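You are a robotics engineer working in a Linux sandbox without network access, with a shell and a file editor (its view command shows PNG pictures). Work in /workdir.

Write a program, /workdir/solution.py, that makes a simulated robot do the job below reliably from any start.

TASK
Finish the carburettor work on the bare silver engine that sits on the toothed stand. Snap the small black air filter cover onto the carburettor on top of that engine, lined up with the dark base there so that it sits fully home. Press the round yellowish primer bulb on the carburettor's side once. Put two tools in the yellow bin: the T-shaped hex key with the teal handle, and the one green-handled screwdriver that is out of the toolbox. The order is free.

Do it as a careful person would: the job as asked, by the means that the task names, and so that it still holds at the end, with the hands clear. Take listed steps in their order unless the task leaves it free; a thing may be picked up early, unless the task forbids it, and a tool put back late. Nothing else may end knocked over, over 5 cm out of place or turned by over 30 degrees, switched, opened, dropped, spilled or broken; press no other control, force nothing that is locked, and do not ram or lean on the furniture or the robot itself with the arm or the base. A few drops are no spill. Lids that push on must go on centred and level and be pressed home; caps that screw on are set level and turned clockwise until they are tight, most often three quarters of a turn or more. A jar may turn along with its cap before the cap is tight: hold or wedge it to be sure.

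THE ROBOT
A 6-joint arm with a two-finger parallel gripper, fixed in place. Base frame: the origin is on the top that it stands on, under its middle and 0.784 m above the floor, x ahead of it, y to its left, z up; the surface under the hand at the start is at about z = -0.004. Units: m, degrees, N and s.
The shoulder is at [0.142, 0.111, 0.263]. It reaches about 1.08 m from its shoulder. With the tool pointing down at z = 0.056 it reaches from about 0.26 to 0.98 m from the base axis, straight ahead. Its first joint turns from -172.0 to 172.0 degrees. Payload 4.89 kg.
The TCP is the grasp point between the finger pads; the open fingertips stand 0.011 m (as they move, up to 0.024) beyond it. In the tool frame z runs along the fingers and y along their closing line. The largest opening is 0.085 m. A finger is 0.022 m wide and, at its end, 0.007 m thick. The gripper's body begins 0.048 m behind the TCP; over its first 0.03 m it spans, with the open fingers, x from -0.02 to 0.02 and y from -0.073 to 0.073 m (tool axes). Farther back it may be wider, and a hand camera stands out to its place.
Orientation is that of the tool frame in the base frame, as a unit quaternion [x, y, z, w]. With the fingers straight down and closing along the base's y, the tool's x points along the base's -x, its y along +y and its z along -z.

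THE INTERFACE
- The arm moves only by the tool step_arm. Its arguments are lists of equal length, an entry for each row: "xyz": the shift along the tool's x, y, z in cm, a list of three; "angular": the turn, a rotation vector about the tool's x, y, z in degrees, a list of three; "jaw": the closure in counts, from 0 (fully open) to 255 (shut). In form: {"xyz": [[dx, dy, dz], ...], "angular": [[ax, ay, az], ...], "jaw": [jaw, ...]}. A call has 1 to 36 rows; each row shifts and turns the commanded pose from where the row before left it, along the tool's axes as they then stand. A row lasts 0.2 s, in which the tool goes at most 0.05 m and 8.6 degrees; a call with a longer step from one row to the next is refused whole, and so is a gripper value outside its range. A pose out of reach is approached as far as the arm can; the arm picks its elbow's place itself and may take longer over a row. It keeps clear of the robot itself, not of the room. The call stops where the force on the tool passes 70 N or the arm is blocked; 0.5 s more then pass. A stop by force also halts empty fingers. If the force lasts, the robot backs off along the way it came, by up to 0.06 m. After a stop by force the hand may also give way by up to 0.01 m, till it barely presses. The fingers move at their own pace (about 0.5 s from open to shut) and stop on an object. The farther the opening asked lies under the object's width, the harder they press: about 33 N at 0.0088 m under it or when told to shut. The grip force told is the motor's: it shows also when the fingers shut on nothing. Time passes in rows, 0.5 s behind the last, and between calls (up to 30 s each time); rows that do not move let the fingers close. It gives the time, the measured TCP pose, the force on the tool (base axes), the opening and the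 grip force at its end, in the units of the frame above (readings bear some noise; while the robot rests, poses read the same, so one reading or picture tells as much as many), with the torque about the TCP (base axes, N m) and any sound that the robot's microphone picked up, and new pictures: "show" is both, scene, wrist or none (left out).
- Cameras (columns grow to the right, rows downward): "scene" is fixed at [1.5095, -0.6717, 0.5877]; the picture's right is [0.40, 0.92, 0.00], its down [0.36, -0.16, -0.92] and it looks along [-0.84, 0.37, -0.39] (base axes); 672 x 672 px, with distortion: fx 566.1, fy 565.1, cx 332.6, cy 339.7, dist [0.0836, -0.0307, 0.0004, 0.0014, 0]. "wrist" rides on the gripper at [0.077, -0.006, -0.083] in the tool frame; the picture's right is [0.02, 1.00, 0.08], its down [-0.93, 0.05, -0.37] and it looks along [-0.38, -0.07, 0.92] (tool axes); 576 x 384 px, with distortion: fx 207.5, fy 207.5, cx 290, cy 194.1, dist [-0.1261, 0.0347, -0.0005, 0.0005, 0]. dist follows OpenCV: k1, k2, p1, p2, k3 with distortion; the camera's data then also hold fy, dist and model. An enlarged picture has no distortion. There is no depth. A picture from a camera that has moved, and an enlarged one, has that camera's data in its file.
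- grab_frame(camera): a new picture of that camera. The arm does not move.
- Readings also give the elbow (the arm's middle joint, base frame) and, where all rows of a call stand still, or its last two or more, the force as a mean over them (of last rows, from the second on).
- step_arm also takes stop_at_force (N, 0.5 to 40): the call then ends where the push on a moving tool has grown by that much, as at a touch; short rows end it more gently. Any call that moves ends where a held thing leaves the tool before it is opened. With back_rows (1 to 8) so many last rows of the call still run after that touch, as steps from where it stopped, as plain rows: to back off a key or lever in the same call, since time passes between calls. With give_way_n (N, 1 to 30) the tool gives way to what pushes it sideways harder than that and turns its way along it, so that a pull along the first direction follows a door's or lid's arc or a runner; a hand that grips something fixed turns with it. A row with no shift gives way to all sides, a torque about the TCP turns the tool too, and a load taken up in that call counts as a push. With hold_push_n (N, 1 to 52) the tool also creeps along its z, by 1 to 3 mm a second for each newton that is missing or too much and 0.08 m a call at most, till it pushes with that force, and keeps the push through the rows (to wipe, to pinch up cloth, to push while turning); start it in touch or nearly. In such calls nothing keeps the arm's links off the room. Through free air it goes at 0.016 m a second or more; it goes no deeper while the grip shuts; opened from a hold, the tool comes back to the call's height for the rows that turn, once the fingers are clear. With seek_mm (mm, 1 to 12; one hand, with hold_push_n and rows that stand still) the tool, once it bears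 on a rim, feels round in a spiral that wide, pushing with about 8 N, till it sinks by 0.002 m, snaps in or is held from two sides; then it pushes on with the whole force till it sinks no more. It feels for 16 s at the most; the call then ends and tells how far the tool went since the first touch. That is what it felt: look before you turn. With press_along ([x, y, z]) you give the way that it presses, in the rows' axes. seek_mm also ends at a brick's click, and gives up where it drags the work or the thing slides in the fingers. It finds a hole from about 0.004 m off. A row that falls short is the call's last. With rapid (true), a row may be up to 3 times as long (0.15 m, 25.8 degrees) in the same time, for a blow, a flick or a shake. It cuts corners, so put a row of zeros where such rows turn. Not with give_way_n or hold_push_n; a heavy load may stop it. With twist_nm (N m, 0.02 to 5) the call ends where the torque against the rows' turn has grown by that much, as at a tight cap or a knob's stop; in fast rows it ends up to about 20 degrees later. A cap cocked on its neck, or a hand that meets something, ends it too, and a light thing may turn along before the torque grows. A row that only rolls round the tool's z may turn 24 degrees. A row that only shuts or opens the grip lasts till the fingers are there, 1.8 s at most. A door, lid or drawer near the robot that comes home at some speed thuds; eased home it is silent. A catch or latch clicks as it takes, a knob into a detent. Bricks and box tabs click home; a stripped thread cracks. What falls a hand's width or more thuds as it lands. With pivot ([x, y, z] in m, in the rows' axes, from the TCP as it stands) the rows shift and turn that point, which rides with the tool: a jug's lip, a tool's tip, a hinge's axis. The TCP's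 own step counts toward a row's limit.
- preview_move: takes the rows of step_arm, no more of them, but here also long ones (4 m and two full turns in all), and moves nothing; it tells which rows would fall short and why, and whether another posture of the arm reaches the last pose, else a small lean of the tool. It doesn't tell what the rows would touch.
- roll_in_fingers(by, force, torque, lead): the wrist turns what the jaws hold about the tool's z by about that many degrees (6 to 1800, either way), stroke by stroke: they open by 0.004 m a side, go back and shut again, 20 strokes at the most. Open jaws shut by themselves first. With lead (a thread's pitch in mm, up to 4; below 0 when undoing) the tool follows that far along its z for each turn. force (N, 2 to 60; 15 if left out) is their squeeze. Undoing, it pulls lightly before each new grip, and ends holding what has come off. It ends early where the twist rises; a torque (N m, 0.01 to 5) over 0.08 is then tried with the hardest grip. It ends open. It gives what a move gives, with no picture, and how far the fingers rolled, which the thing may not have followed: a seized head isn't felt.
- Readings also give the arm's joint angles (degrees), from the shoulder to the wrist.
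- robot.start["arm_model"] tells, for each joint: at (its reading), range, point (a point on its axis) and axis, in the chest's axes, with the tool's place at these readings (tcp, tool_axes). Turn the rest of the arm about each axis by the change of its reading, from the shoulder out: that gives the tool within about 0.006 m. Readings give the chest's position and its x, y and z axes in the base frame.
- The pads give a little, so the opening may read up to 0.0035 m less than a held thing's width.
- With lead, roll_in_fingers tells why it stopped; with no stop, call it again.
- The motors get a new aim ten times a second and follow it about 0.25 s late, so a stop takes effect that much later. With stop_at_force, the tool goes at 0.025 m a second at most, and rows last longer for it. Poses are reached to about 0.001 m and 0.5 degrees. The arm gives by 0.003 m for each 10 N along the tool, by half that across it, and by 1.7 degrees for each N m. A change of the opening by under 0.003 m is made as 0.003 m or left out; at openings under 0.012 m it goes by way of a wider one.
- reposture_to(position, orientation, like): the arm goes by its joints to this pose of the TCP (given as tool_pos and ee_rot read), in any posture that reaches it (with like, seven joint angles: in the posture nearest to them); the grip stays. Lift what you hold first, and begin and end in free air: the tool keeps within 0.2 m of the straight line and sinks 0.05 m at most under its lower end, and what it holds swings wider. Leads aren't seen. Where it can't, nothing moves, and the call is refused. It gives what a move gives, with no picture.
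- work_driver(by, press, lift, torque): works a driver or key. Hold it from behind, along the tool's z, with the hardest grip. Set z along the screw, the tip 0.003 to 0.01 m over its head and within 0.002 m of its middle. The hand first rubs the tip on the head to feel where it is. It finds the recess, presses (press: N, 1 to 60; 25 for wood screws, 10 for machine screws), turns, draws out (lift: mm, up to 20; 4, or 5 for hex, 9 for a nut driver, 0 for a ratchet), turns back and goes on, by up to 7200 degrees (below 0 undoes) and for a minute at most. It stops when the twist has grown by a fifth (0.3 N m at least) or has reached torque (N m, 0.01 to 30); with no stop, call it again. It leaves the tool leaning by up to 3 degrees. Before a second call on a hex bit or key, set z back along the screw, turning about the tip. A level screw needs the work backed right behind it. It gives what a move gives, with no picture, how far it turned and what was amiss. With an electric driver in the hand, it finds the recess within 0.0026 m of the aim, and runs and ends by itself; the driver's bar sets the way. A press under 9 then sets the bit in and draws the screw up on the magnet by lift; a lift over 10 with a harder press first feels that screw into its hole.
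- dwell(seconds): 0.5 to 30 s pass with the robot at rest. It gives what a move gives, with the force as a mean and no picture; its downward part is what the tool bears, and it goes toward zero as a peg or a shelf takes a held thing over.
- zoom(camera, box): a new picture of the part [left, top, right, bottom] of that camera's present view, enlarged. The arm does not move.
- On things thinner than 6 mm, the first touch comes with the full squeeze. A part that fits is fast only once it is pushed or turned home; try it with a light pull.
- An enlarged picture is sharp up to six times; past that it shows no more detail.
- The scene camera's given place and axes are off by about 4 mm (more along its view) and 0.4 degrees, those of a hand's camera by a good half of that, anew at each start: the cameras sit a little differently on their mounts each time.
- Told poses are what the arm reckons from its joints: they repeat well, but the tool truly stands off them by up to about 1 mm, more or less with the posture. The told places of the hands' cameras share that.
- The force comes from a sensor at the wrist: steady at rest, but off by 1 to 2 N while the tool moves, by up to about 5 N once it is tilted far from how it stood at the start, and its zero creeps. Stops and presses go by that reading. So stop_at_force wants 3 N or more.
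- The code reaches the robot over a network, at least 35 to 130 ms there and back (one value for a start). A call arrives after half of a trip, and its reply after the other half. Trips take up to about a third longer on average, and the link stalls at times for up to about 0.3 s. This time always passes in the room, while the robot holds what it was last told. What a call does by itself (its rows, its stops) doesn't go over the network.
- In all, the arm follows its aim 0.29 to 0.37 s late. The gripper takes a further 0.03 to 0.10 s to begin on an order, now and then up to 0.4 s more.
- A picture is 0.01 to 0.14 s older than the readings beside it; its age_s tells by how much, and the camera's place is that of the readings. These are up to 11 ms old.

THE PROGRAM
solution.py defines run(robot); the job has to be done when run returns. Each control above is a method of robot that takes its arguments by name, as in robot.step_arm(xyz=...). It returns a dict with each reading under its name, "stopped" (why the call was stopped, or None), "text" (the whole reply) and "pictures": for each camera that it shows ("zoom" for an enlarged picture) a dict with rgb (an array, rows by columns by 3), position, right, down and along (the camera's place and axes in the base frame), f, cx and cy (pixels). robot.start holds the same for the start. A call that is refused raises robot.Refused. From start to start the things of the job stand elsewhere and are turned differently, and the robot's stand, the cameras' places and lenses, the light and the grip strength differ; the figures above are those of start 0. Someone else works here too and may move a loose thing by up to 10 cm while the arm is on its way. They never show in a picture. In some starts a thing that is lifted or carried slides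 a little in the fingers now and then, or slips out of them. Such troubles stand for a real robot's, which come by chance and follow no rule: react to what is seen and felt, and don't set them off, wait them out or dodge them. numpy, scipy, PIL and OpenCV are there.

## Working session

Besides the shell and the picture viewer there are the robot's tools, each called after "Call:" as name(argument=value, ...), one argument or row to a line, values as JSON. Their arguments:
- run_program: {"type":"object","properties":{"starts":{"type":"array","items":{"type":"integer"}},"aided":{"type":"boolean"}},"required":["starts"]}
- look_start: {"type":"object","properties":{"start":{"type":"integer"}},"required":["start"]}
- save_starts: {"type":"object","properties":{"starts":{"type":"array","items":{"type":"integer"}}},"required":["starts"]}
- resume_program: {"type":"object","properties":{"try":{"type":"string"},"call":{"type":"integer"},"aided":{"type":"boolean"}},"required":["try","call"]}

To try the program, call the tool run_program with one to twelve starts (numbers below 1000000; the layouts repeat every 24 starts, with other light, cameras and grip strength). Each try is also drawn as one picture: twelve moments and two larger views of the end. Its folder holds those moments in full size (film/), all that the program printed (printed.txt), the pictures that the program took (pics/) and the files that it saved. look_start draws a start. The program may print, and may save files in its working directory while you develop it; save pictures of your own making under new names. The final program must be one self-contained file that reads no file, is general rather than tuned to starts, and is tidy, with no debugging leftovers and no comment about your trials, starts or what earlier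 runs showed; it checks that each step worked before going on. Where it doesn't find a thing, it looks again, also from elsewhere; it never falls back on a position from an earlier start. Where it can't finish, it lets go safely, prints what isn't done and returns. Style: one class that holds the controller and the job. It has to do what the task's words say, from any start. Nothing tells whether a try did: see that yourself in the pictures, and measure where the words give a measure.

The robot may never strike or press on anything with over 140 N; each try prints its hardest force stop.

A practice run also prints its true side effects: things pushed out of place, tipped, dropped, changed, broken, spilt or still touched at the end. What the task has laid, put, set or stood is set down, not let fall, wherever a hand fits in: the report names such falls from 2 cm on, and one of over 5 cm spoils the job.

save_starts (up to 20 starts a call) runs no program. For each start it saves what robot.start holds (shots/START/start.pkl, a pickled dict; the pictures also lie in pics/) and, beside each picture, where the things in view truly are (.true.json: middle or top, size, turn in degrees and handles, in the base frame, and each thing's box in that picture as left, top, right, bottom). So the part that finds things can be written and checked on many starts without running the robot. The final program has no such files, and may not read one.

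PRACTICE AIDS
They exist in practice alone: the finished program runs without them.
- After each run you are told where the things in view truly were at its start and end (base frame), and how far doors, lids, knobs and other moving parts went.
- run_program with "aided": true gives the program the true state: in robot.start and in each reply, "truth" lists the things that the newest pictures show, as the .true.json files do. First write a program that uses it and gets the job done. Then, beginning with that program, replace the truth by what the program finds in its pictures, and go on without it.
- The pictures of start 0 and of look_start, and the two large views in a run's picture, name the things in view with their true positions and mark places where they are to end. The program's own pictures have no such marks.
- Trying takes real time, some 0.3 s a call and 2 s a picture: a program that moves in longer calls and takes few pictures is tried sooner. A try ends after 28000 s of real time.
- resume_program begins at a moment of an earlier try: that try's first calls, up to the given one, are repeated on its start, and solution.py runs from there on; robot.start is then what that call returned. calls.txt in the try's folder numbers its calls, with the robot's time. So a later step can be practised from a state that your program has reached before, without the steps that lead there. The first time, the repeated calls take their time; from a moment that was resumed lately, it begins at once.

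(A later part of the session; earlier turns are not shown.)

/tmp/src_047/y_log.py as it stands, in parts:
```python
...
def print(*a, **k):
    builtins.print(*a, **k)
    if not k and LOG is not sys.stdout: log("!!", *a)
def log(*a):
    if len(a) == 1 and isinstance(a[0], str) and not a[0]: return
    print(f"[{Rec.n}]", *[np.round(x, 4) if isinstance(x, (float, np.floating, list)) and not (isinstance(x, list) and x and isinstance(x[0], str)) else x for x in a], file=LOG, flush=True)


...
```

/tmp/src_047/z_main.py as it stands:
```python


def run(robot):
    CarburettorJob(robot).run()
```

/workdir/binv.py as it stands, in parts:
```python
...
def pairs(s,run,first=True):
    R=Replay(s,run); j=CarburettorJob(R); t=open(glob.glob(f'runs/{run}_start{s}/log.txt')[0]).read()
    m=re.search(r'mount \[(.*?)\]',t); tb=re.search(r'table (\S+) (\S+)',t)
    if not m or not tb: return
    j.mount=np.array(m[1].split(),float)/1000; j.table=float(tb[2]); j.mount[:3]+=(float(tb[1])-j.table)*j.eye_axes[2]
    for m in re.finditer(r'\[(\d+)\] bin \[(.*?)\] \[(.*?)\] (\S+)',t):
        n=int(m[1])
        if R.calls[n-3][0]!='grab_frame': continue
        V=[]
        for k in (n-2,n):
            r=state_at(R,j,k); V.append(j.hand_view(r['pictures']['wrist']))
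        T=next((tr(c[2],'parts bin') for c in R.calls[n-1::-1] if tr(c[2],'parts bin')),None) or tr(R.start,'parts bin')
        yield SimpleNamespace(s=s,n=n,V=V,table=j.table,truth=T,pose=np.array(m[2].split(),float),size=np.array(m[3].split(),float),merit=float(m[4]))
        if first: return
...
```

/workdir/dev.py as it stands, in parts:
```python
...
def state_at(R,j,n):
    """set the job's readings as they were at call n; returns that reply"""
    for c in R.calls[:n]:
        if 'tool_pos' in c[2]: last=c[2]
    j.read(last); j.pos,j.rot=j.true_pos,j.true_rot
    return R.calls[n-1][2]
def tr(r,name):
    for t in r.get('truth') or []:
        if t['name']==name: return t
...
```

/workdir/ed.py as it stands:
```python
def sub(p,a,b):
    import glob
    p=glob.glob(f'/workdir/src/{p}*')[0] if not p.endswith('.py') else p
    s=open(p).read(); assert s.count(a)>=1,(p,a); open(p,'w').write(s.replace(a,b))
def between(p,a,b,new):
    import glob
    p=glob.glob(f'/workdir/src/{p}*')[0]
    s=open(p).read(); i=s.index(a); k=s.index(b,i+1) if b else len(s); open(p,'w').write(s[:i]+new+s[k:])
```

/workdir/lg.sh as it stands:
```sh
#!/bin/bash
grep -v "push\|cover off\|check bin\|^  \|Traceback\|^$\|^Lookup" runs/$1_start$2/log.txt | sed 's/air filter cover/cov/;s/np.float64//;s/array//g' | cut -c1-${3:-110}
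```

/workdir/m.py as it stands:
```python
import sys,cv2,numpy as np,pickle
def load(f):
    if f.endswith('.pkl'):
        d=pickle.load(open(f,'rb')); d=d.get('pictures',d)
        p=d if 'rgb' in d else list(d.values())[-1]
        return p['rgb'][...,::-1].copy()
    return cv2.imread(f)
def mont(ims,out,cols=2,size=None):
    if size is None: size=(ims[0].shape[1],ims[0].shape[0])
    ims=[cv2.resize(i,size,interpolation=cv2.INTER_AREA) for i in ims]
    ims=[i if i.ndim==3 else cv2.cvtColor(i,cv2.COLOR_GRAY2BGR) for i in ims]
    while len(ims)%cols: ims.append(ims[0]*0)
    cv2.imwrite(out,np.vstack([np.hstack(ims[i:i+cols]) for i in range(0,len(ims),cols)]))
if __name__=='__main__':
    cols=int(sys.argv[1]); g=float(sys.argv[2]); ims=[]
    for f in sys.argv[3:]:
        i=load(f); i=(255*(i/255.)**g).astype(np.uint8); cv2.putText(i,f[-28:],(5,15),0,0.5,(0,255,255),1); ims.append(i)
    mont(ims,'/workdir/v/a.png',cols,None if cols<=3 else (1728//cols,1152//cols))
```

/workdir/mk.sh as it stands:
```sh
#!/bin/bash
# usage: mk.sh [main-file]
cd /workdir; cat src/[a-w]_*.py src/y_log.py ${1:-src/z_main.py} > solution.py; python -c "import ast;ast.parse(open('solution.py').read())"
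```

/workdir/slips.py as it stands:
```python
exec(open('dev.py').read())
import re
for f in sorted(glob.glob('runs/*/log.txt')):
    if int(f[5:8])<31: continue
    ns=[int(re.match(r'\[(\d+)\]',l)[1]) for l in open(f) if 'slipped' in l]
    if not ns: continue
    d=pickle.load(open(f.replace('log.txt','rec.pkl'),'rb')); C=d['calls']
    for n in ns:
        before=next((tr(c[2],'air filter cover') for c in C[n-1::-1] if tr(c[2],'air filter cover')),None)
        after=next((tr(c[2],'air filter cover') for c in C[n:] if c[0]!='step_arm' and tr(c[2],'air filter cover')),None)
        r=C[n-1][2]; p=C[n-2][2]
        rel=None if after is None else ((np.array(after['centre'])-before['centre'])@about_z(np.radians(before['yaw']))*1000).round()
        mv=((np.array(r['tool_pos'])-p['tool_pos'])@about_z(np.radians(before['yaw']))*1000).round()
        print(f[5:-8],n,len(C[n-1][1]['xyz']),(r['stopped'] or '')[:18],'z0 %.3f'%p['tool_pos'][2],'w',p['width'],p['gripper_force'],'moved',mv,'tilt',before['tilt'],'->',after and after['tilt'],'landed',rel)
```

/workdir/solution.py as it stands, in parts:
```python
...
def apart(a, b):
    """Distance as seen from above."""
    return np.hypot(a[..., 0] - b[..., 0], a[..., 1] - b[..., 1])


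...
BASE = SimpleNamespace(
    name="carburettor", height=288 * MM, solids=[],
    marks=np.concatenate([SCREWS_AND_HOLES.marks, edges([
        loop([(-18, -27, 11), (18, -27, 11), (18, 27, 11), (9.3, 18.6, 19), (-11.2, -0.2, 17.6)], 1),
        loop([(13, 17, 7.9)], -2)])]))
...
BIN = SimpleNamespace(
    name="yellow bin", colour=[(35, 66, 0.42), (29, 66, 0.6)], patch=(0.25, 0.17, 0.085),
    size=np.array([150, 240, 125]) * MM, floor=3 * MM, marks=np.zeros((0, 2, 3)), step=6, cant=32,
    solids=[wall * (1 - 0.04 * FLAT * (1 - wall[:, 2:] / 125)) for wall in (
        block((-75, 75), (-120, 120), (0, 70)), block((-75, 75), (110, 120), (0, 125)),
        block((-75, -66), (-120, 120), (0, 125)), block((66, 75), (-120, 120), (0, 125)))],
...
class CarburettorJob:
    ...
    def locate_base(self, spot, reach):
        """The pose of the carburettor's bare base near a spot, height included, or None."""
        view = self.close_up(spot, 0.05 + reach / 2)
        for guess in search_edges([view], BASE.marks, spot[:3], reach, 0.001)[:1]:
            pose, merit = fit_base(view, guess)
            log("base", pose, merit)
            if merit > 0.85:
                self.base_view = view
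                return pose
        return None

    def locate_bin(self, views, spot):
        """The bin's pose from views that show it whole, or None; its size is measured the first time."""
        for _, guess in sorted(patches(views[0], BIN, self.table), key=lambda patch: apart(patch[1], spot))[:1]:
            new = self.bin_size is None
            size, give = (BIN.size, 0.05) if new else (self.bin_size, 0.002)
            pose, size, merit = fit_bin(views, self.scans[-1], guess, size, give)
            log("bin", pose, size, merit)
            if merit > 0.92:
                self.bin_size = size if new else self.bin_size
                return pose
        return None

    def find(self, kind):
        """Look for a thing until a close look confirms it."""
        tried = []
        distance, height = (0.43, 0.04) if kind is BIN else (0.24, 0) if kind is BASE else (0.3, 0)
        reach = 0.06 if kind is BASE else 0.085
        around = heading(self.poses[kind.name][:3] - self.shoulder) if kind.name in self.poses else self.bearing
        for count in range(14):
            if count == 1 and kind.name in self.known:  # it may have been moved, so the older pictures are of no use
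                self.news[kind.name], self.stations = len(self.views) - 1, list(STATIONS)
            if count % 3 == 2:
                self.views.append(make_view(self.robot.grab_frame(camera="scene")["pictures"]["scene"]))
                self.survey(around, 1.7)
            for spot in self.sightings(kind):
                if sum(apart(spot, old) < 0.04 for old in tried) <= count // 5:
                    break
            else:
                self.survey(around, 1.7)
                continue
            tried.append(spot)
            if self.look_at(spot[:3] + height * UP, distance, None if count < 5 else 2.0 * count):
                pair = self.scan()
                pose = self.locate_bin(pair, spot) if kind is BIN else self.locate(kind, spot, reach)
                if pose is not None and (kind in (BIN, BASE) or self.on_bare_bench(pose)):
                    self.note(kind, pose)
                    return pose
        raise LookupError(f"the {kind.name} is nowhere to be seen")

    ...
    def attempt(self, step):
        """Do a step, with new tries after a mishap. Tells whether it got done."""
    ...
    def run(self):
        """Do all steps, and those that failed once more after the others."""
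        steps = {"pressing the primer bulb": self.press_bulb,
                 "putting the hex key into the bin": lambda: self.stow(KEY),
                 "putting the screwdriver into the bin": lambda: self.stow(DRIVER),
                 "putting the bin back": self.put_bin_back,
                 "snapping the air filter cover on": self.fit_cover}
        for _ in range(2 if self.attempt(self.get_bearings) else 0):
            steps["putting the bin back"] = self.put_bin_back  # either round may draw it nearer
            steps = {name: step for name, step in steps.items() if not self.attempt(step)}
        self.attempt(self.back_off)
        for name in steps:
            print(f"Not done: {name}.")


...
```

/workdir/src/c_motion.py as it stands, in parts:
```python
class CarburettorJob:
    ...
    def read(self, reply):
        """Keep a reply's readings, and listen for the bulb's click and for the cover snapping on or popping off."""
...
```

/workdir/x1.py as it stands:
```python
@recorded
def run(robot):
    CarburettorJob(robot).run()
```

Call:
run_program(
  starts=[215,162,109,110,111,112,113,115,116,117],
  aided=true,
)

```text
start 215: the program ran to its end; ended at 1118 s after 621 calls; force stops 0; side effects: none; picture: runs/049_start215/film.png
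truly, at the start (base frame, m): carburettor middle [0.111, -0.767, 0.268], turned 94.0 degrees; primer bulb middle [0.096, -0.728, 0.264], slid to -0.0 (shut 0.0, open 0.006); four millimetre tee hex key middle [0.188, -0.262, 0.007], turned 65.0 degrees; parts bin middle [0.647, -0.835, 0.066], turned 89.0 degrees; short green screwdriver middle [0.379, -0.488, 0.007], turned 89.0 degrees; throttle lever middle [0.073, -0.751, 0.264], turned to -0.0 degrees (shut 0.0, open 60.0); left carburettor screw middle [0.11, -0.767, 0.265], turned 94.0 degrees; intake block middle [0.098, -0.759, 0.239], turned 94.0 degrees; spark plug middle [0.027, -0.757, 0.188], turned 94.0 degrees; bare engine middle [0.12, -0.768, 0.204], turned 94.0 degrees; starter cup middle [0.135, -0.765, 0.2], turned to 0.0 degrees (shut 0.0, open 360.0); ignition lead middle [-0.059, -0.374, 0.129]; spark plug boot middle [-0.052, -0.331, 0.152], turned 149.0 degrees; spare engine cover screw middle [-0.103, -0.315, 0.136], turned 149.0 degrees; stop switch wire middle [0.09, -0.865, 0.21]
truly, at the end (base frame, m): carburettor middle [0.11, -0.769, 0.268], turned 93.0 degrees; primer bulb middle [0.095, -0.729, 0.264], slid to -0.0 (shut 0.0, open 0.006); parts bin middle [0.643, -0.834, 0.066], turned 89.0 degrees; air filter cover middle [0.115, -0.773, 0.302], turned -86.0 degrees; choke lever middle [0.147, -0.77, 0.277], turned to 0.0 degrees (shut 0.0, open 40.0); throttle lever middle [0.072, -0.753, 0.264], turned to -0.0 degrees (shut 0.0, open 60.0); intake block middle [0.097, -0.76, 0.239], turned 94.0 degrees; starter cup middle [0.135, -0.765, 0.2], turned to -0.0 degrees (shut 0.0, open 360.0); bare engine middle [0.119, -0.769, 0.204], turned 95.0 degrees; stop switch wire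 middle [0.091, -0.866, 0.21]; spark plug middle [0.027, -0.759, 0.188], turned 95.0 degrees; sprocket engine stand middle [0.109, -0.757, 0.068], turned 129.0 degrees
truly, parts that move: primer bulb slides from 0 (shut) to 6 (open) mm: -0 at the start, -0 to 6 on the way, -0 at the end; throttle lever turns from 0 (shut) to 60 (open) degrees: -0 at the start, -0 to -0 on the way, -0 at the end; starter cup turns from 0 (shut) to 360 (open) degrees: 0 at the start, 0 to 0 on the way, -0 at the end; choke lever turns from 0 (shut) to 40 (open) degrees: 0 at the start, 0 to 0 on the way, 0 at the end
Trying again: the air filter cover slipped out of the fingers.
Trying again: the air filter cover slipped out of the fingers.
Trying again: the air filter cover slipped out of the fingers.
Trying again: the air filter cover slipped out of the fingers.
Trying again: the air filter cover slipped out of the fingers.
Trying again: the air filter cover slipped out of the fingers.
Trying again: the air filter cover slipped out of the fingers.

start 162: the program ran to its end; ended at 613 s after 309 calls; force stops 0; side effects: none; picture: runs/049_start162/film.png
truly, at the start (base frame, m): carburettor middle [0.35, -0.81, 0.262], turned -130.0 degrees; primer bulb middle [0.334, -0.85, 0.258], slid to -0.0 (shut 0.0, open 0.006); four millimetre tee hex key middle [0.033, -1.108, 0.001], turned -108.0 degrees; parts bin middle [0.099, -0.329, 0.05], turned 83.0 degrees; short green screwdriver middle [0.144, -0.731, 0.001], turned -143.0 degrees; choke lever middle [0.323, -0.784, 0.271], turned to 0.0 degrees (shut 0.0, open 40.0)
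truly, at the end (base frame, m): carburettor middle [0.352, -0.81, 0.262], turned -130.0 degrees; primer bulb middle [0.335, -0.849, 0.258], slid to -0.0 (shut 0.0, open 0.006); parts bin middle [0.099, -0.329, 0.05], turned 83.0 degrees; air filter cover middle [0.351, -0.804, 0.296], turned 50.0 degrees; choke lever middle [0.325, -0.784, 0.271], turned to 0.0 degrees (shut 0.0, open 40.0); throttle lever middle [0.368, -0.848, 0.258], turned to -0.0 degrees (shut 0.0, open 60.0); intake block middle [0.354, -0.825, 0.233], turned -129.0 degrees; stop switch wire middle [0.432, -0.753, 0.204]; starter cup middle [0.331, -0.795, 0.194], turned to -0.0 degrees (shut 0.0, open 360.0); bare engine middle [0.345, -0.804, 0.197], turned -129.0 degrees; spark plug middle [0.404, -0.875, 0.182], turned -129.0 degrees; sprocket engine stand middle [0.344, -0.819, 0.062], turned -95.0 degrees
truly, parts that move: primer bulb slides from 0 (shut) to 6 (open) mm: -0 at the start, -0 to 6 on the way, -0 at the end; choke lever turns from 0 (shut) to 40 (open) degrees: 0 at the start, 0 to 0 on the way, 0 at the end; throttle lever turns from 0 (shut) to 60 (open) degrees: -0 at the start, -0 to -0 on the way, -0 at the end; starter cup turns from 0 (shut) to 360 (open) degrees: 0 at the start, 0 to 0 on the way, -0 at the end; toolbox lid turns from 0 (shut) to 180 (open) degrees: 180 at the start, 180 to 180 on the way, 180 at the end; toolbox hasp turns from 186 (shut) to 0 (open) degrees: -0 at the start, -0 to -0 on the way, -0 at the end; red pliers handle turns from 0 (shut) to 32 (open) degrees: 0 at the start, 0 to 0 on the way, 0 at the end; toolbox handle turns from 0 (shut) to 95 (open) degrees: 0 at the start, 0 to 0 on the way, 0 at the end
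solution.py:438: RuntimeWarning: Mean of empty slice.
  fits.append((np.exp(-(fit.fun[:-24] / 0.005) ** 2).mean() + 0.5 * rim.mean(), v))
  ret = ret.dtype.type(ret / rcount)

start 109: the program ran to its end; ended at 438 s after 216 calls; force stops 0; side effects: none; picture: runs/049_start109/film.png
truly, at the start (base frame, m): carburettor middle [0.863, 0.365, 0.264], turned -37.0 degrees; primer bulb middle [0.903, 0.35, 0.261], slid to -0.0 (shut 0.0, open 0.006); four millimetre tee hex key middle [1.064, -0.073, 0.003], turned 80.0 degrees; parts bin middle [0.515, -0.047, 0.06], turned -99.0 degrees; short green screwdriver middle [0.737, -0.056, 0.003], turned 37.0 degrees
truly, at the end (base frame, m): carburettor middle [0.862, 0.366, 0.264], turned -38.0 degrees; primer bulb middle [0.902, 0.351, 0.261], slid to -0.0 (shut 0.0, open 0.006); parts bin middle [0.515, -0.047, 0.06], turned -99.0 degrees; air filter cover middle [0.856, 0.365, 0.298], turned 142.0 degrees; choke lever middle [0.837, 0.339, 0.273], turned to 0.0 degrees (shut 0.0, open 40.0); throttle lever middle [0.899, 0.384, 0.261], turned to -0.0 degrees (shut 0.0, open 60.0); intake block middle [0.877, 0.37, 0.236], turned -37.0 degrees; stop switch wire middle [0.802, 0.445, 0.207]; starter cup middle [0.848, 0.346, 0.197], turned to -0.0 degrees (shut 0.0, open 360.0); bare engine middle [0.856, 0.36, 0.2], turned -37.0 degrees; spark plug middle [0.925, 0.422, 0.185], turned -37.0 degrees; sprocket engine stand middle [0.871, 0.36, 0.065], turned -2.0 degrees
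truly, parts that move: primer bulb slides from 0 (shut) to 6 (open) mm: -0 at the start, -0 to 6 on the way, -0 at the end; choke lever turns from 0 (shut) to 40 (open) degrees: 0 at the start, 0 to 0 on the way, 0 at the end; throttle lever turns from 0 (shut) to 60 (open) degrees: -0 at the start, -0 to -0 on the way, -0 at the end; starter cup turns from 0 (shut) to 360 (open) degrees: 0 at the start, 0 to 0 on the way, -0 at the end

start 110: the program ran to its end; ended at 354 s after 180 calls; force stops 0; side effects: none; picture: runs/049_start110/film.png
truly, at the start (base frame, m): carburettor middle [0.491, -0.226, 0.26], turned 58.0 degrees; primer bulb middle [0.502, -0.185, 0.257], slid to -0.0 (shut 0.0, open 0.006); four millimetre tee hex key middle [0.674, -0.015, -0.001], turned 54.0 degrees; parts bin middle [0.788, -0.42, 0.051], turned 39.0 degrees; short green screwdriver middle [0.828, -0.158, -0.001], turned 9.0 degrees; right carburettor screw middle [0.479, -0.198, 0.257], turned 58.0 degrees; left carburettor screw middle [0.491, -0.225, 0.257], turned 58.0 degrees; throttle lever middle [0.47, -0.191, 0.257], turned to -0.0 degrees (shut 0.0, open 60.0); choke lever middle [0.521, -0.248, 0.269], turned to 0.0 degrees (shut 0.0, open 40.0); intake block middle [0.485, -0.211, 0.232], turned 58.0 degrees; stop switch wire middle [0.417, -0.293, 0.203]; bare engine middle [0.497, -0.232, 0.196], turned 58.0 degrees; starter cup middle [0.512, -0.238, 0.193], turned to 0.0 degrees (shut 0.0, open 360.0); spark plug middle [0.429, -0.168, 0.181], turned 58.0 degrees; sprocket engine stand middle [0.495, -0.217, 0.061], turned 93.0 degrees
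truly, at the end (base frame, m): carburettor middle [0.49, -0.226, 0.26], turned 58.0 degrees; primer bulb middle [0.502, -0.186, 0.257], slid to -0.0 (shut 0.0, open 0.006); four millimetre tee hex key middle [0.797, -0.439, 0.001], turned -71.0 degrees; parts bin middle [0.788, -0.42, 0.051], turned 39.0 degrees; short green screwdriver middle [0.824, -0.466, 0.003], turned -112.0 degrees; air filter cover middle [0.492, -0.233, 0.294], turned -123.0 degrees; choke lever middle [0.52, -0.249, 0.269], turned to 0.0 degrees (shut 0.0, open 40.0); right carburettor screw middle [0.479, -0.199, 0.257], turned 58.0 degrees; throttle lever middle [0.469, -0.191, 0.257], turned to -0.0 degrees (shut 0.0, open 60.0); intake block middle [0.485, -0.212, 0.232], turned 58.0 degrees; starter cup middle [0.512, -0.238, 0.193], turned to 0.0 degrees (shut 0.0, open 360.0); bare engine middle [0.497, -0.232, 0.196], turned 58.0 degrees; stop switch wire middle [0.417, -0.293, 0.203]; spark plug middle [0.429, -0.169, 0.181], turned 58.0 degrees; sprocket engine stand middle [0.495, -0.217, 0.061], turned 93.0 degrees
truly, parts that move: primer bulb slides from 0 (shut) to 6 (open) mm: -0 at the start, -0 to 6 on the way, -0 at the end; throttle lever turns from 0 (shut) to 60 (open) degrees: -0 at the start, -0 to -0 on the way, -0 at the end; choke lever turns from 0 (shut) to 40 (open) degrees: 0 at the start, 0 to 0 on the way, 0 at the end; starter cup turns from 0 (shut) to 360 (open) degrees: 0 at the start, 0 to 0 on the way, 0 at the end

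start 111: the program ran to its end; ended at 277 s after 157 calls; force stops 0; side effects: none; picture: runs/049_start111/film.png
truly, at the start (base frame, m): carburettor middle [0.883, -0.198, 0.268], turned -74.0 degrees; primer bulb middle [0.907, -0.233, 0.265], slid to -0.0 (shut 0.0, open 0.006); four millimetre tee hex key middle [0.812, -0.657, 0.008], turned 77.0 degrees; parts bin middle [0.395, -0.303, 0.061], turned -128.0 degrees; short green screwdriver middle [0.674, -0.484, 0.007], turned 142.0 degrees
truly, at the end (base frame, m): carburettor middle [0.882, -0.197, 0.268], turned -74.0 degrees; primer bulb middle [0.905, -0.232, 0.265], slid to -0.0 (shut 0.0, open 0.006); parts bin middle [0.395, -0.303, 0.061], turned -128.0 degrees; air filter cover middle [0.877, -0.194, 0.303], turned 106.0 degrees; choke lever middle [0.846, -0.204, 0.278], turned to 0.0 degrees (shut 0.0, open 40.0); throttle lever middle [0.923, -0.204, 0.265], turned to -0.0 degrees (shut 0.0, open 60.0); intake block middle [0.898, -0.203, 0.24], turned -74.0 degrees; starter cup middle [0.86, -0.205, 0.201], turned to -0.0 degrees (shut 0.0, open 360.0); stop switch wire middle [0.883, -0.097, 0.211]; bare engine middle [0.875, -0.198, 0.204], turned -74.0 degrees; spark plug middle [0.967, -0.189, 0.189], turned -74.0 degrees; sprocket engine stand middle [0.887, -0.207, 0.069], turned -39.0 degrees
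truly, parts that move: primer bulb slides from 0 (shut) to 6 (open) mm: -0 at the start, -0 to 6 on the way, -0 at the end; choke lever turns from 0 (shut) to 40 (open) degrees: 0 at the start, 0 to 0 on the way, 0 at the end; throttle lever turns from 0 (shut) to 60 (open) degrees: -0 at the start, -0 to -0 on the way, -0 at the end; starter cup turns from 0 (shut) to 360 (open) degrees: 0 at the start, 0 to 0 on the way, -0 at the end; red pliers handle turns from 0 (shut) to 32 (open) degrees: 0 at the start, 0 to 0 on the way, 0 at the end

start 112: the program ran to its end; ended at 292 s after 166 calls; force stops 0; side effects: none; picture: runs/049_start112/film.png
truly, at the start (base frame, m): carburettor middle [0.427, -0.193, 0.263], turned 55.0 degrees; primer bulb middle [0.44, -0.152, 0.26], slid to -0.0 (shut 0.0, open 0.006); four millimetre tee hex key middle [0.468, 0.133, 0.003], turned 107.0 degrees; parts bin middle [0.674, -0.38, 0.053], turned -156.0 degrees; short green screwdriver middle [0.657, 0.003, 0.002], turned -57.0 degrees; choke lever middle [0.456, -0.217, 0.272], turned to 0.0 degrees (shut 0.0, open 40.0); left carburettor screw middle [0.427, -0.192, 0.26], turned 55.0 degrees; right carburettor screw middle [0.417, -0.165, 0.26], turned 55.0 degrees; throttle lever middle [0.408, -0.157, 0.26], turned to -0.0 degrees (shut 0.0, open 60.0); intake block middle [0.422, -0.178, 0.235], turned 55.0 degrees; stop switch wire middle [0.349, -0.256, 0.206]; starter cup middle [0.447, -0.207, 0.196], turned to 0.0 degrees (shut 0.0, open 360.0); bare engine middle [0.433, -0.199, 0.199], turned 55.0 degrees; spark plug middle [0.369, -0.132, 0.184], turned 55.0 degrees; sprocket engine stand middle [0.432, -0.184, 0.064],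 turned 90.0 degrees
truly, at the end (base frame, m): carburettor middle [0.427, -0.194, 0.263], turned 55.0 degrees; primer bulb middle [0.44, -0.154, 0.26], slid to -0.0 (shut 0.0, open 0.006); four millimetre tee hex key middle [0.655, -0.38, 0.006], turned 144.0 degrees; parts bin middle [0.674, -0.38, 0.053], turned -156.0 degrees; short green screwdriver middle [0.661, -0.327, 0.006], turned -36.0 degrees; air filter cover middle [0.428, -0.2, 0.297], turned -126.0 degrees; choke lever middle [0.455, -0.218, 0.272], turned to 0.0 degrees (shut 0.0, open 40.0); intake block middle [0.422, -0.179, 0.235], turned 55.0 degrees; starter cup middle [0.447, -0.207, 0.196], turned to 0.0 degrees (shut 0.0, open 360.0); bare engine middle [0.433, -0.199, 0.199], turned 55.0 degrees; stop switch wire middle [0.349, -0.256, 0.206]; sprocket engine stand middle [0.432, -0.184, 0.064], turned 90.0 degrees
truly, parts that move: primer bulb slides from 0 (shut) to 6 (open) mm: -0 at the start, -0 to 6 on the way, -0 at the end; choke lever turns from 0 (shut) to 40 (open) degrees: 0 at the start, 0 to 0 on the way, 0 at the end; throttle lever turns from 0 (shut) to 60 (open) degrees: -0 at the start, -0 to -0 on the way, -0 at the end; starter cup turns from 0 (shut) to 360 (open) degrees: 0 at the start, 0 to 0 on the way, 0 at the end; red pliers handle turns from 0 (shut) to 32 (open) degrees: 0 at the start, 0 to 0 on the way, 0 at the end; teal pliers handle turns from 0 (shut) to 32 (open) degrees: -0 at the start, -0 to -0 on the way, -0 at the end

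start 113: the program ran to its end; ended at 312 s after 170 calls; force stops 0; side effects: none; picture: runs/049_start113/film.png
truly, at the start (base frame, m): carburettor middle [0.853, -0.359, 0.267], turned -82.0 degrees; primer bulb middle [0.87, -0.398, 0.264], slid to -0.0 (shut 0.0, open 0.006); four millimetre tee hex key middle [0.787, -0.715, 0.006], turned -70.0 degrees; parts bin middle [0.344, -0.193, 0.06], turned 152.0 degrees; short green screwdriver middle [0.539, -0.562, 0.006], turned -159.0 degrees; tin lid middle [0.607, 0.117, 0.092], turned -32.0 degrees
truly, at the end (base frame, m): carburettor middle [0.854, -0.358, 0.267], turned -84.0 degrees; primer bulb middle [0.871, -0.397, 0.264], slid to -0.0 (shut 0.0, open 0.006); four millimetre tee hex key middle [0.357, -0.205, 0.01], turned -98.0 degrees; parts bin middle [0.344, -0.193, 0.06], turned 152.0 degrees; air filter cover middle [0.849, -0.354, 0.301], turned 97.0 degrees; choke lever middle [0.817, -0.358, 0.276], turned to 0.0 degrees (shut 0.0, open 40.0); intake block middle [0.867, -0.366, 0.239], turned -83.0 degrees; starter cup middle [0.829, -0.363, 0.199], turned to -0.0 degrees (shut 0.0, open 360.0); bare engine middle [0.844, -0.358, 0.203], turned -82.0 degrees; stop switch wire middle [0.866, -0.26, 0.209]; sprocket engine stand middle [0.855, -0.369, 0.068], turned -47.0 degrees
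truly, parts that move: primer bulb slides from 0 (shut) to 6 (open) mm: -0 at the start, -0 to 6 on the way, -0 at the end; choke lever turns from 0 (shut) to 40 (open) degrees: 0 at the start, 0 to 0 on the way, 0 at the end; throttle lever turns from 0 (shut) to 60 (open) degrees: -0 at the start, -0 to -0 on the way, -0 at the end; starter cup turns from 0 (shut) to 360 (open) degrees: 0 at the start, 0 to 0 on the way, -0 at the end; toolbox lid turns from 0 (shut) to 180 (open) degrees: 180 at the start, 180 to 180 on the way, 180 at the end

start 115: the program ran to its end; ended at 325 s after 160 calls; force stops 0; side effects: none; picture: runs/049_start115/film.png
truly, at the start (base frame, m): carburettor middle [0.842, -0.295, 0.266], turned -82.0 degrees; primer bulb middle [0.859, -0.334, 0.262], slid to -0.0 (shut 0.0, open 0.006); four millimetre tee hex key middle [0.73, -0.694, 0.005], turned 80.0 degrees; parts bin middle [0.314, -0.307, 0.06], turned -91.0 degrees; short green screwdriver middle [0.512, -0.565, 0.005], turned 88.0 degrees
truly, at the end (base frame, m): carburettor middle [0.841, -0.294, 0.266], turned -81.0 degrees; primer bulb middle [0.86, -0.332, 0.262], slid to -0.0 (shut 0.0, open 0.006); parts bin middle [0.314, -0.307, 0.06], turned -91.0 degrees; air filter cover middle [0.836, -0.291, 0.3], turned 97.0 degrees; choke lever middle [0.804, -0.297, 0.275], turned to 0.0 degrees (shut 0.0, open 40.0); intake block middle [0.855, -0.302, 0.237], turned -82.0 degrees; starter cup middle [0.817, -0.299, 0.198], turned to 0.0 degrees (shut 0.0, open 360.0); bare engine middle [0.833, -0.294, 0.201], turned -82.0 degrees; stop switch wire middle [0.855, -0.195, 0.208]; sprocket engine stand middle [0.844, -0.305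, 0.066], turned -47.0 degrees
truly, parts that move: primer bulb slides from 0 (shut) to 6 (open) mm: -0 at the start, -0 to 6 on the way, -0 at the end; choke lever turns from 0 (shut) to 40 (open) degrees: 0 at the start, 0 to 0 on the way, 0 at the end; starter cup turns from 0 (shut) to 360 (open) degrees: -0 at the start, -0 to -0 on the way, 0 at the end; throttle lever turns from 0 (shut) to 60 (open) degrees: -0 at the start, -0 to -0 on the way, -0 at the end

start 116: the program ran to its end; ended at 297 s after 155 calls; force stops 0; side effects: none; picture: runs/049_start116/film.png
truly, at the start (base frame, m): carburettor middle [0.851, -0.231, 0.269], turned -75.0 degrees; primer bulb middle [0.874, -0.267, 0.266], slid to -0.0 (shut 0.0, open 0.006); four millimetre tee hex key middle [0.717, -0.617, 0.009], turned -44.0 degrees; parts bin middle [0.467, -0.394, 0.061], turned -68.0 degrees; short green screwdriver middle [0.71, -0.3, 0.008], turned -58.0 degrees; choke lever middle [0.814, -0.238, 0.278], turned to 0.0 degrees (shut 0.0, open 40.0); tin lid middle [0.542, 0.207, 0.095], turned -25.0 degrees; stop switch wire middle [0.851, -0.131, 0.212]
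truly, at the end (base frame, m): carburettor middle [0.851, -0.23, 0.269], turned -76.0 degrees; primer bulb middle [0.873, -0.266, 0.266], slid to -0.0 (shut 0.0, open 0.006); four millimetre tee hex key middle [0.446, -0.416, 0.012], turned -128.0 degrees; parts bin middle [0.467, -0.394, 0.061], turned -68.0 degrees; air filter cover middle [0.846, -0.227, 0.303], turned 105.0 degrees; choke lever middle [0.814, -0.236, 0.278], turned to 0.0 degrees (shut 0.0, open 40.0); intake block middle [0.865, -0.236, 0.241], turned -75.0 degrees; starter cup middle [0.827, -0.238, 0.202], turned to -0.0 degrees (shut 0.0, open 360.0); bare engine middle [0.842, -0.231, 0.205], turned -74.0 degrees; stop switch wire middle [0.851, -0.131, 0.212]; sprocket engine stand middle [0.854, -0.24, 0.07], turned -40.0 degrees
truly, parts that move: primer bulb slides from 0 (shut) to 6 (open) mm: -0 at the start, -0 to 6 on the way, -0 at the end; choke lever turns from 0 (shut) to 40 (open) degrees: 0 at the start, 0 to 0 on the way, 0 at the end; starter cup turns from 0 (shut) to 360 (open) degrees: 0 at the start, 0 to 0 on the way, -0 at the end; throttle lever turns from 0 (shut) to 60 (open) degrees: -0 at the start, -0 to -0 on the way, -0 at the end; teal pliers handle turns from 0 (shut) to 32 (open) degrees: -0 at the start, -0 to -0 on the way, -0 at the end; red pliers handle turns from 0 (shut) to 32 (open) degrees: 0 at the start, 0 to 0 on the way, 0 at the end

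start 117: the program ran to its end; ended at 401 s after 220 calls; force stops 0; side effects: none; picture: runs/049_start117/film.png
truly, at the start (base frame, m): carburettor middle [0.478, -0.271, 0.269], turned 48.0 degrees; primer bulb middle [0.496, -0.233, 0.266], slid to -0.0 (shut 0.0, open 0.006); four millimetre tee hex key middle [0.768, -0.031, 0.009], turned 171.0 degrees; parts bin middle [0.749, -0.719, 0.063], turned -54.0 degrees; short green screwdriver middle [0.678, -0.344, 0.008], turned -139.0 degrees; left carburettor screw middle [0.478, -0.271, 0.266], turned 48.0 degrees; right carburettor screw middle [0.471, -0.242, 0.266], turned 48.0 degrees; throttle lever middle [0.463, -0.233, 0.266], turned to -0.0 degrees (shut 0.0, open 60.0); choke lever middle [0.504, -0.298, 0.278], turned to 0.0 degrees (shut 0.0, open 40.0); stop switch wire middle [0.394, -0.325, 0.212]; intake block middle [0.475, -0.256, 0.241], turned 48.0 degrees; bare engine middle [0.483, -0.278, 0.205], turned 48.0 degrees; spark plug middle [0.427, -0.205, 0.19], turned 48.0 degrees; starter cup middle [0.497, -0.287, 0.202], turned to 0.0 degrees (shut 0.0, open 360.0); sprocket engine stand middle [0.484, -0.263, 0.07], turned 83.0 degrees; air filter cover middle [0.312, -0.397, 0.013], turned 84.0 degrees
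truly, at the end (base frame, m): carburettor middle [0.477, -0.272, 0.269], turned 49.0 degrees; primer bulb middle [0.494, -0.233, 0.266], slid to -0.0 (shut 0.0, open 0.006); parts bin middle [0.738, -0.728, 0.063], turned -57.0 degrees; air filter cover middle [0.478, -0.279, 0.303], turned -132.0 degrees; choke lever middle [0.503, -0.299, 0.278], turned to 0.0 degrees (shut 0.0, open 40.0); throttle lever middle [0.461, -0.234, 0.266], turned to -0.0 degrees (shut 0.0, open 60.0); intake block middle [0.474, -0.256, 0.241], turned 49.0 degrees; starter cup middle [0.496, -0.287, 0.202], turned to 0.0 degrees (shut 0.0, open 360.0); bare engine middle [0.483, -0.278, 0.205], turned 49.0 degrees; stop switch wire middle [0.394, -0.327, 0.212]; spark plug middle [0.425, -0.205, 0.19], turned 49.0 degrees; sprocket engine stand middle [0.484, -0.263, 0.07], turned 83.0 degrees
truly, parts that move: primer bulb slides from 0 (shut) to 6 (open) mm: -0 at the start, -0 to 6 on the way, -0 at the end; throttle lever turns from 0 (shut) to 60 (open) degrees: -0 at the start, -0 to -0 on the way, -0 at the end; choke lever turns from 0 (shut) to 40 (open) degrees: 0 at the start, 0 to 0 on the way, 0 at the end; starter cup turns from 0 (shut) to 360 (open) degrees: 0 at the start, 0 to 0 on the way, 0 at the end; red pliers handle turns from 0 (shut) to 32 (open) degrees: 0 at the start, 0 to 0 on the way, 0 at the end
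```

```bash
cd /workdir && python chk.py 049 | grep -v "!!\|Error" | cut -c1-220; ./lg.sh 049 215 110 | grep -E "gripped cov|!!|put down cov|hooked|pulled|dragged|quarter"; grep "\] bin" runs/049_start162/log.txt | cut -c1-100; python slips.py | tail -9
```

```text
049_start109 216 {'key': [-9, 3, 13], 'drv': [13, 24, 12]} 58:click 213:snap | F23 
049_start110 180 {'key': [-4, -20, 9], 'drv': [0, -58, 12]} 48:click 176:snap | F28 
049_start111 157 {'key': [-25, 6, 13], 'drv': [17, -52, 12]} 48:click 152:snap | F20 
049_start112 166 {'key': [17, -7, 12], 'drv': [-9, -53, 12]} 59:click 162:snap | F23 
049_start113 170 {'key': [-17, 4, 12], 'drv': [28, 27, 12]} 58:click 165:snap | F30 
049_start115 160 {'key': [25, 0, 13], 'drv': [0, 30, 13]} 49:click 154:snap | F20 
049_start116 155 {'key': [12, -27, 12], 'drv': [-27, -42, 12]} 49:click 150:snap | F23 
049_start117 220 {'key': [-9, 8, 13], 'drv': [13, 47, 12]} 52:click 216:snap | F23 
049_start162 309 {'key': [14, -6, 13], 'drv': [-39, 33, 12]} 42:click 304:snap | F22 
049_start215 621 {'key': [-11, -9, 14], 'drv': [14, -49, 13]} 49:click 307:thud 468:thud 616:snap | F19 ['256:stopped in row 4: the held t', '307:stopped in row 22: the held ', '372:stopped in row 1: the held t', '379:st
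[215] dragged [ 0.0918 -0.0771 -0.0058] [ 0.96 -1.59 -1.09]
[238] hooked 30 [0.0006 0.0001 0.0007] [0.02 0.09 0.66] [ 0.6867 -0.4277 -0.5878]
[239] pulled [ 0.0009 -0.0001  0.001 ] [ 0.88 -0.56  0.5 ]
[255] gripped cov 0.0625 [ 0.42 -0.48  0.01] 33.9 [0.0001 0.0005 0.0005]
[256] !! Trying again: the cov slipped out of the fingers.
[288] hooked 30 [ 0.0012 -0.0008  0.0003] [1.41 0.11 3.16] [ 0.6697 -0.4539 -0.5878]
[289] pulled [ 0.0013 -0.0008 -0.0011] [ 0.04 -0.12  0.34]
[305] gripped cov 0.0629 [ 0.47 -0.71 -0.18] 33.3 [0.0005 0.0002 0.0009]
[307] !! Trying again: the cov slipped out of the fingers.
[332] hooked -4 [0.0006 0.0007 0.0121] [-0.54  0.49  2.23] [ 0.0511 -0.0912 -0.9945]
[333] pulled [-0.0001  0.0011  0.0123] [-0.08  1.09  1.4 ]
[350] gripped cov 0.0629 [0.33 0.01 3.14] 33.8 [0.0004 0.0004 0.0005]
[358] put down cov [0.0004 0.0007 0.0006] [-0.7   0.3   5.25]
[373] quarter 0.0 [0.0003 0.0004 0.0005] [ 0.41 -1.22  0.61]
[379] quarter 0.0 [-0.0003  0.001   0.0201] [ 1.1 -1.2  1.1]
[396] gripped cov 0.0633 [ 0.46 -0.74  0.2 ] 34.0 [-0.0001  0.      0.0005]
[399] !! Trying again: the cov slipped out of the fingers.
[419] gripped cov 0.0633 [ 0.21 -0.95  0.3 ] 33.1 [ 0.     -0.0004  0.0007]
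[427] put down cov [-0.0008 -0.0002  0.0006] [-0.78  1.07  7.16]
[442] quarter 0.0607 [0.0001 0.0002 0.0019] [-0.09  0.21  5.41]
[448] quarter 0.057 [0.0002 0.0005 0.0006] [ 0.86 -0.21  1.82]
[466] gripped cov 0.0622 [ 0.58 -0.75 -0.03] 33.4 [0.     0.0002 0.0007]
[468] !! Trying again: the cov slipped out of the fingers.
[488] gripped cov 0.0629 [ 0.12 -0.51  3.36] 33.8 [ 0.0007 -0.0007  0.0002]
[490] !! Trying again: the cov slipped out of the fingers.
[509] gripped cov 0.0629 [ 0.21 -1.41  0.54] 33.8 [0.0003 0.0001 0.0004]
[511] !! Trying again: the cov slipped out of the fingers.
[534] gripped cov 0.0629 [ 0.45 -1.04  0.41] 33.3 [-0.0001  0.0006  0.0007]
[536] !! Trying again: the cov slipped out of the fingers.
[556] gripped cov 0.0633 [ 0.01 -0.93  3.2 ] 33.2 [0.0004 0.0006 0.0005]
[564] put down cov [0.0001 0.0003 0.0007] [-0.36  0.12  5.71]
[579] quarter 0.0596 [-0.0002 -0.0004  0.0066] [ 0.8 -0.4  0.7]
[585] quarter 0.0596 [-0.0004 -0.0003  0.0003] [ 0.23 -1.07  2.03]
[603] gripped cov 0.0625 [ 0.37 -1.13  0.66] 33.6 [-0.0005 -0.0002 -0.0003]
[49] bin [ 0.4047  0.5197 -0.0071  1.5589] [0.1364 0.2419 0.112 ] 0.6704
[62] bin [ 0.8834 -0.4048 -0.0071  2.3035] [0.1344 0.2195 0.1246] 0.5438
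[70] bin [ 0.4349  0.5738 -0.0071 -0.0157] [0.1674 0.2223 0.112 ] 0.4978
[81] bin [ 0.0991 -0.3277 -0.0071  1.45  ] [0.1492 0.2393 0.125 ] 0.9143
[89] bin [ 0.4306  0.5479 -0.0071  1.5539] [0.1344 0.2324 0.112 ] 0.5027
[94] bin [ 0.3961  0.5697 -0.0071 -1.5806] [0.1674 0.2216 0.1167] 0.5148
[98] bin [ 0.4529  0.5704 -0.0071 -0.0172] [0.1674 0.224  0.112 ] 0.4634
[103] bin [ 0.4358  0.5619 -0.0071  1.551 ] [0.1663 0.2295 0.112 ] 0.4909
[108] bin [ 0.3946  0.5795 -0.0071 -1.5826] [0.1674 0.2174 0.1238] 0.513
[113] bin [ 0.1013 -0.329  -0.0071  1.4484] [0.1529 0.2439 0.1154] 1.4182
[197] bin [ 0.3511  0.5713 -0.0071  3.1355] [0.1529 0.2437 0.1154] 0.6983
[205] bin [ 0.3879  0.585  -0.0071 -3.1392] [0.1529 0.2428 0.1153] 0.493
[208] bin [ 0.1    -0.329  -0.0071  1.4504] [0.153  0.2437 0.1154] 0.9134
[212] bin [ 0.4092  0.5268 -0.0071  7.8385] [0.1528 0.2441 0.1154] 0.5297
[217] bin [ 0.8491 -0.3139 -0.0071 -0.0431] [0.1527 0.2438 0.1153] 0.7521
[230] bin [ 0.8835 -0.2502 -0.0071  1.5976] [0.1527 0.2437 0.1154] 0.4604
[234] bin [ 0.8109 -0.1459 -0.0071  0.3423] [0.1529 0.2438 0.1154] 0.6853
[239] bin [ 0.0997 -0.3323 -0.0071  1.449 ] [0.1522 0.2428 0.1149] 1.2703
[272] bin [ 0.1008 -0.33   -0.0071  1.4491] [0.1522 0.2438 0.1149] 1.3996
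048_start162 308 4 stopped in row 4:  z0 0.012 w 0.0624 33.9 moved [-0. -0. 68.] tilt 0 -> 0 landed [0. 0. 0.]
048_start215 377 4 stopped in row 4:  z0 0.018 w 0.0625 33.5 moved [-0. -0. 69.] tilt 0 -> 0 landed [0. 0. 0.]
049_start215 256 4 stopped in row 4:  z0 0.019 w 0.0625 33.9 moved [-0. -0. 70.] tilt 178 -> 180 landed [ 0.  0. -1.]
049_start215 307 34 stopped in row 22: z0 0.088 w 0.0629 33.7 moved [ 264. -472.  267.] tilt 142 -> 180 landed [ -7. -17. -17.]
049_start215 399 15 stopped in row 9:  z0 0.088 w 0.0633 34.1 moved [ -0.   0. -39.] tilt 180 -> 180 landed [0. 0. 0.]
049_start215 468 36 stopped in row 15: z0 0.089 w 0.0622 33.6 moved [-115.   -3.  264.] tilt 102 -> 180 landed [-21. -22. -13.]
049_start215 490 10 stopped in row 5:  z0 0.088 w 0.0629 34.1 moved [94. 27.  2.] tilt 178 -> 180 landed [-1. -0. -2.]
049_start215 511 10  z0 0.089 w 0.0181 3.8 moved [171.  94.  -0.] tilt 180 -> 180 landed [0. 0. 0.]
049_start215 536 10 stopped in row 10: z0 0.088 w 0.0629 33.7 moved [207.  -1.  -1.] tilt 180 -> 180 landed [0. 0. 0.]
```

```bash
cd /workdir && cat > inhand.py <<'EOF'
exec(open('dev.py').read())
import re,sys
for f in sorted(glob.glob(f'runs/{sys.argv[1]}/log.txt')):
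    ns=[int(re.match(r'\[(\d+)\]',l)[1]) for l in open(f) if 'gripped air' in l]
    C=pickle.load(open(f.replace('log.txt','rec.pkl'),'rb'))['calls']
    for n in ns[:int(sys.argv[2])]:
        out=[]
        for k in range(n-2,n+3):
            r=C[k-1][2]; t=tr(r,'air filter cover')
            if not t or 'tool_pos' not in r: continue
            Q=Rotation.from_quat(r['ee_rot']).as_matrix(); d=(np.array(t['centre'])-r['tool_pos'])@Q*1000
            out.append(f"({d[0]:.0f},{d[2]:.0f}) {t['tilt']}° w{r['width']*1000:.1f}" if np.linalg.norm(d)<60 else 'gone')
        print(f[5:-8],n,t and t['size'],' | '.join(out))
EOF
python inhand.py '049_start215' 20;  python inhand.py '049_start1*' 1; python inhand.py '048*' 1
```

```text
049_start215 255 [0.064, 0.082, 0.027] (-8,7) 0° w65.1 | (-9,7) 0° w62.5 | (-9,7) 0° w62.5 | gone | gone
049_start215 305 [0.064, 0.082, 0.027] (-7,6) 180° w65.1 | (-8,7) 180° w62.9 | (-8,7) 180° w62.9 | (-7,7) 180° w62.9 | gone
049_start215 350 [0.064, 0.082, 0.027] (-8,6) 180° w65.1 | (-9,7) 180° w62.9 | (-9,7) 180° w62.9 | (-8,7) 180° w62.9 | (-8,7) 180° w62.9
049_start215 396 [0.064, 0.082, 0.027] (-8,6) 180° w65.1 | (-8,7) 180° w63.3 | (-8,7) 180° w63.3 | (-8,7) 180° w63.3 | (-8,6) 180° w63.3
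049_start215 419 [0.064, 0.082, 0.027] (-9,7) 180° w65.1 | (-9,7) 180° w63.3 | (-9,7) 180° w63.3 | (-8,7) 180° w63.3 | (-8,7) 180° w63.3
049_start215 466 [0.064, 0.082, 0.027] (-9,6) 0° w65.1 | (-8,7) 0° w62.2 | (-8,7) 0° w62.2 | (-9,7) 0° w62.2 | gone
049_start215 488 [0.064, 0.082, 0.027] (-7,6) 180° w65.1 | (-7,6) 180° w62.9 | (-7,6) 180° w62.9 | (-8,7) 180° w62.9 | gone
049_start215 509 [0.064, 0.082, 0.027] (-8,6) 180° w65.1 | (-8,7) 180° w62.9 | (-8,7) 180° w62.9 | gone | gone
049_start215 534 [0.064, 0.082, 0.027] (-7,7) 180° w65.1 | (-7,7) 180° w62.9 | (-7,7) 180° w62.9 | (-7,7) 180° w62.9 | gone
049_start215 556 [0.064, 0.082, 0.027] (-8,6) 180° w65.1 | (-9,7) 180° w63.3 | (-9,7) 180° w63.3 | (-8,7) 180° w63.3 | (-9,7) 180° w63.3
049_start215 603 [0.064, 0.082, 0.027] (-9,6) 0° w65.1 | (-9,6) 0° w62.5 | (-9,6) 0° w62.5 | (-8,6) 0° w62.5 | (-9,6) 0° w62.5
049_start109 172 [0.064, 0.082, 0.027] (1,11) 0° w64.7 | (1,11) 0° w59.5 | (1,11) 0° w59.5 | (-5,12) 3° w57.2 | (-4,13) 3° w57.2
049_start110 136 [0.064, 0.082, 0.027] (-6,9) 0° w63.3 | (-6,9) 0° w58.1 | (-6,9) 0° w58.1 | (-6,8) 0° w58.1 | (-9,11) 2° w56.3
049_start111 140 [0.064, 0.082, 0.027] (-0,7) 0° w64.4 | (0,7) 0° w60.0 | (0,7) 0° w60.0 | (1,7) 0° w60.0 | (1,7) 0° w60.0
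049_start112 149 [0.064, 0.082, 0.027] (1,7) 0° w63.9 | (1,7) 0° w59.5 | (1,7) 0° w59.5 | (1,7) 0° w59.5 | (1,7) 3° w59.5
049_start113 150 [0.064, 0.082, 0.027] (-9,9) 0° w65.4 | (-10,9) 0° w62.3 | (-10,9) 0° w62.3 | (-10,9) 0° w62.3 | (-9,10) 1° w62.3
049_start115 144 [0.064, 0.082, 0.027] (-6,7) 0° w65.1 | (-6,8) 0° w61.6 | (-6,8) 0° w61.6 | (-6,8) 0° w61.6 | (-6,12) 3° w59.8
049_start116 139 [0.064, 0.082, 0.027] (-7,7) 0° w65.3 | (-7,7) 0° w61.6 | (-7,7) 0° w61.6 | (-6,7) 0° w61.6 | (-7,11) 3° w60.0
049_start117 205 [0.064, 0.082, 0.027] (8,8) 0° w65.1 | (8,8) 0° w62.5 | (8,8) 0° w62.5 | (8,8) 0° w62.5 | (7,11) 3° w60.7
049_start162 291 [0.064, 0.082, 0.027] (-9,6) 0° w64.6 | (-9,6) 0° w62.4 | (-9,6) 0° w62.4 | (-9,6) 0° w62.4 | (-8,7) 0° w62.4
048_start107 203 [0.064, 0.082, 0.027] (7,13) 0° w66.0 | (9,13) 0° w61.9 | (9,13) 0° w61.9 | (8,12) 1° w61.9 | (8,12) 1° w61.9
048_start108 148 [0.064, 0.082, 0.027] (7,12) 0° w66.4 | (7,13) 0° w61.2 | (7,14) 0° w61.2 | (7,13) 1° w61.2 | (7,16) 2° w60.1
048_start138 177 [0.064, 0.082, 0.027] (-7,5) 0° w65.1 | (-7,6) 0° w62.5 | (-7,6) 0° w62.5 | (-8,6) 0° w62.5 | (-8,6) 0° w62.5
048_start143 234 [0.064, 0.082, 0.027] (-8,6) 0° w65.3 | (-8,6) 0° w62.4 | (-8,6) 0° w62.4 | (-8,6) 0° w62.4 | (-7,7) 1° w62.4
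048_start162 307 [0.064, 0.082, 0.027] (-9,6) 0° w64.6 | (-9,6) 0° w62.4 | (-9,6) 0° w62.4 | gone | gone
048_start167 270 [0.064, 0.082, 0.027] (9,6) 0° w65.1 | (9,7) 0° w62.9 | (9,7) 0° w62.9 | (8,7) 0° w62.9 | (10,7) 0° w62.9
048_start215 376 [0.064, 0.082, 0.027] (-8,6) 0° w65.1 | (-9,6) 0° w62.5 | (-9,6) 0° w62.5 | gone | gone
048_start239 258 [0.064, 0.082, 0.027] (-6,6) 0° w65.3 | (-6,7) 0° w62.1 | (-6,7) 0° w62.1 | (-6,7) 0° w62.1 | (-6,7) 0° w62.1
```

```bash
cd /workdir && python - <<'EOF'
from ed import *
sub('b_z','''        fits.append((np.exp(-(fit.fun[:-24] / 0.005) ** 2).mean() + 0.5 * rim.mean(), v))
''','''        off = np.r_[fit.fun[:sum(map(len, outlines))], 1]
        fits.append((np.exp(-(off / 0.005) ** 2).mean() + 0.5 * rim.mean(), v))
''')
sub('d_','merit > 0.92','merit > 0.85')
sub('d_','''        reach = 0.06 if kind is BASE else 0.085
''','''        reach = 0.06 if kind is BASE else 0.24 if kind is BIN else 0.085
''')
sub('d_','apart(spot, old) < 0.04 for old in tried','apart(spot, old) < reach / 2 for old in tried')
sub('f_','''        """Do all steps, and those that failed once more after the others."""''','''        """Do all steps, and those that failed again after the others."""''')
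sub('f_','range(2 if self.attempt(self.get_bearings) else 0)','range(4 if self.attempt(self.get_bearings) else 0)')
sub('f_','# either round may draw it nearer','# any round may draw it nearer')
EOF
cat fin.sh; ./fin.sh; wc -l solution.py; awk 'length>120' solution.py; grep -n "log(\|pkl\|open(" solution.py; python -m pyflakes solution.py 2>/dev/null; ./mk.sh x1.py
```

```text
#!/bin/bash
cd /workdir; cat src/[a-w]_*.py src/z_main.py | grep -v '^ *log(' > solution.py; python -c "import ast;ast.parse(open('solution.py').read())"; wc -l solution.py
1571 solution.py
1571 solution.py
209:    tone = cv2.GaussianBlur(np.log(rgb + np.float32(20)), (0, 0), grain)
307:        misfit = np.hypot(*(np.log(np.sqrt(12 * abs(spread[::-1]) + 1e-9) / kind.patch[:2]) * [1.5, 1]))
```

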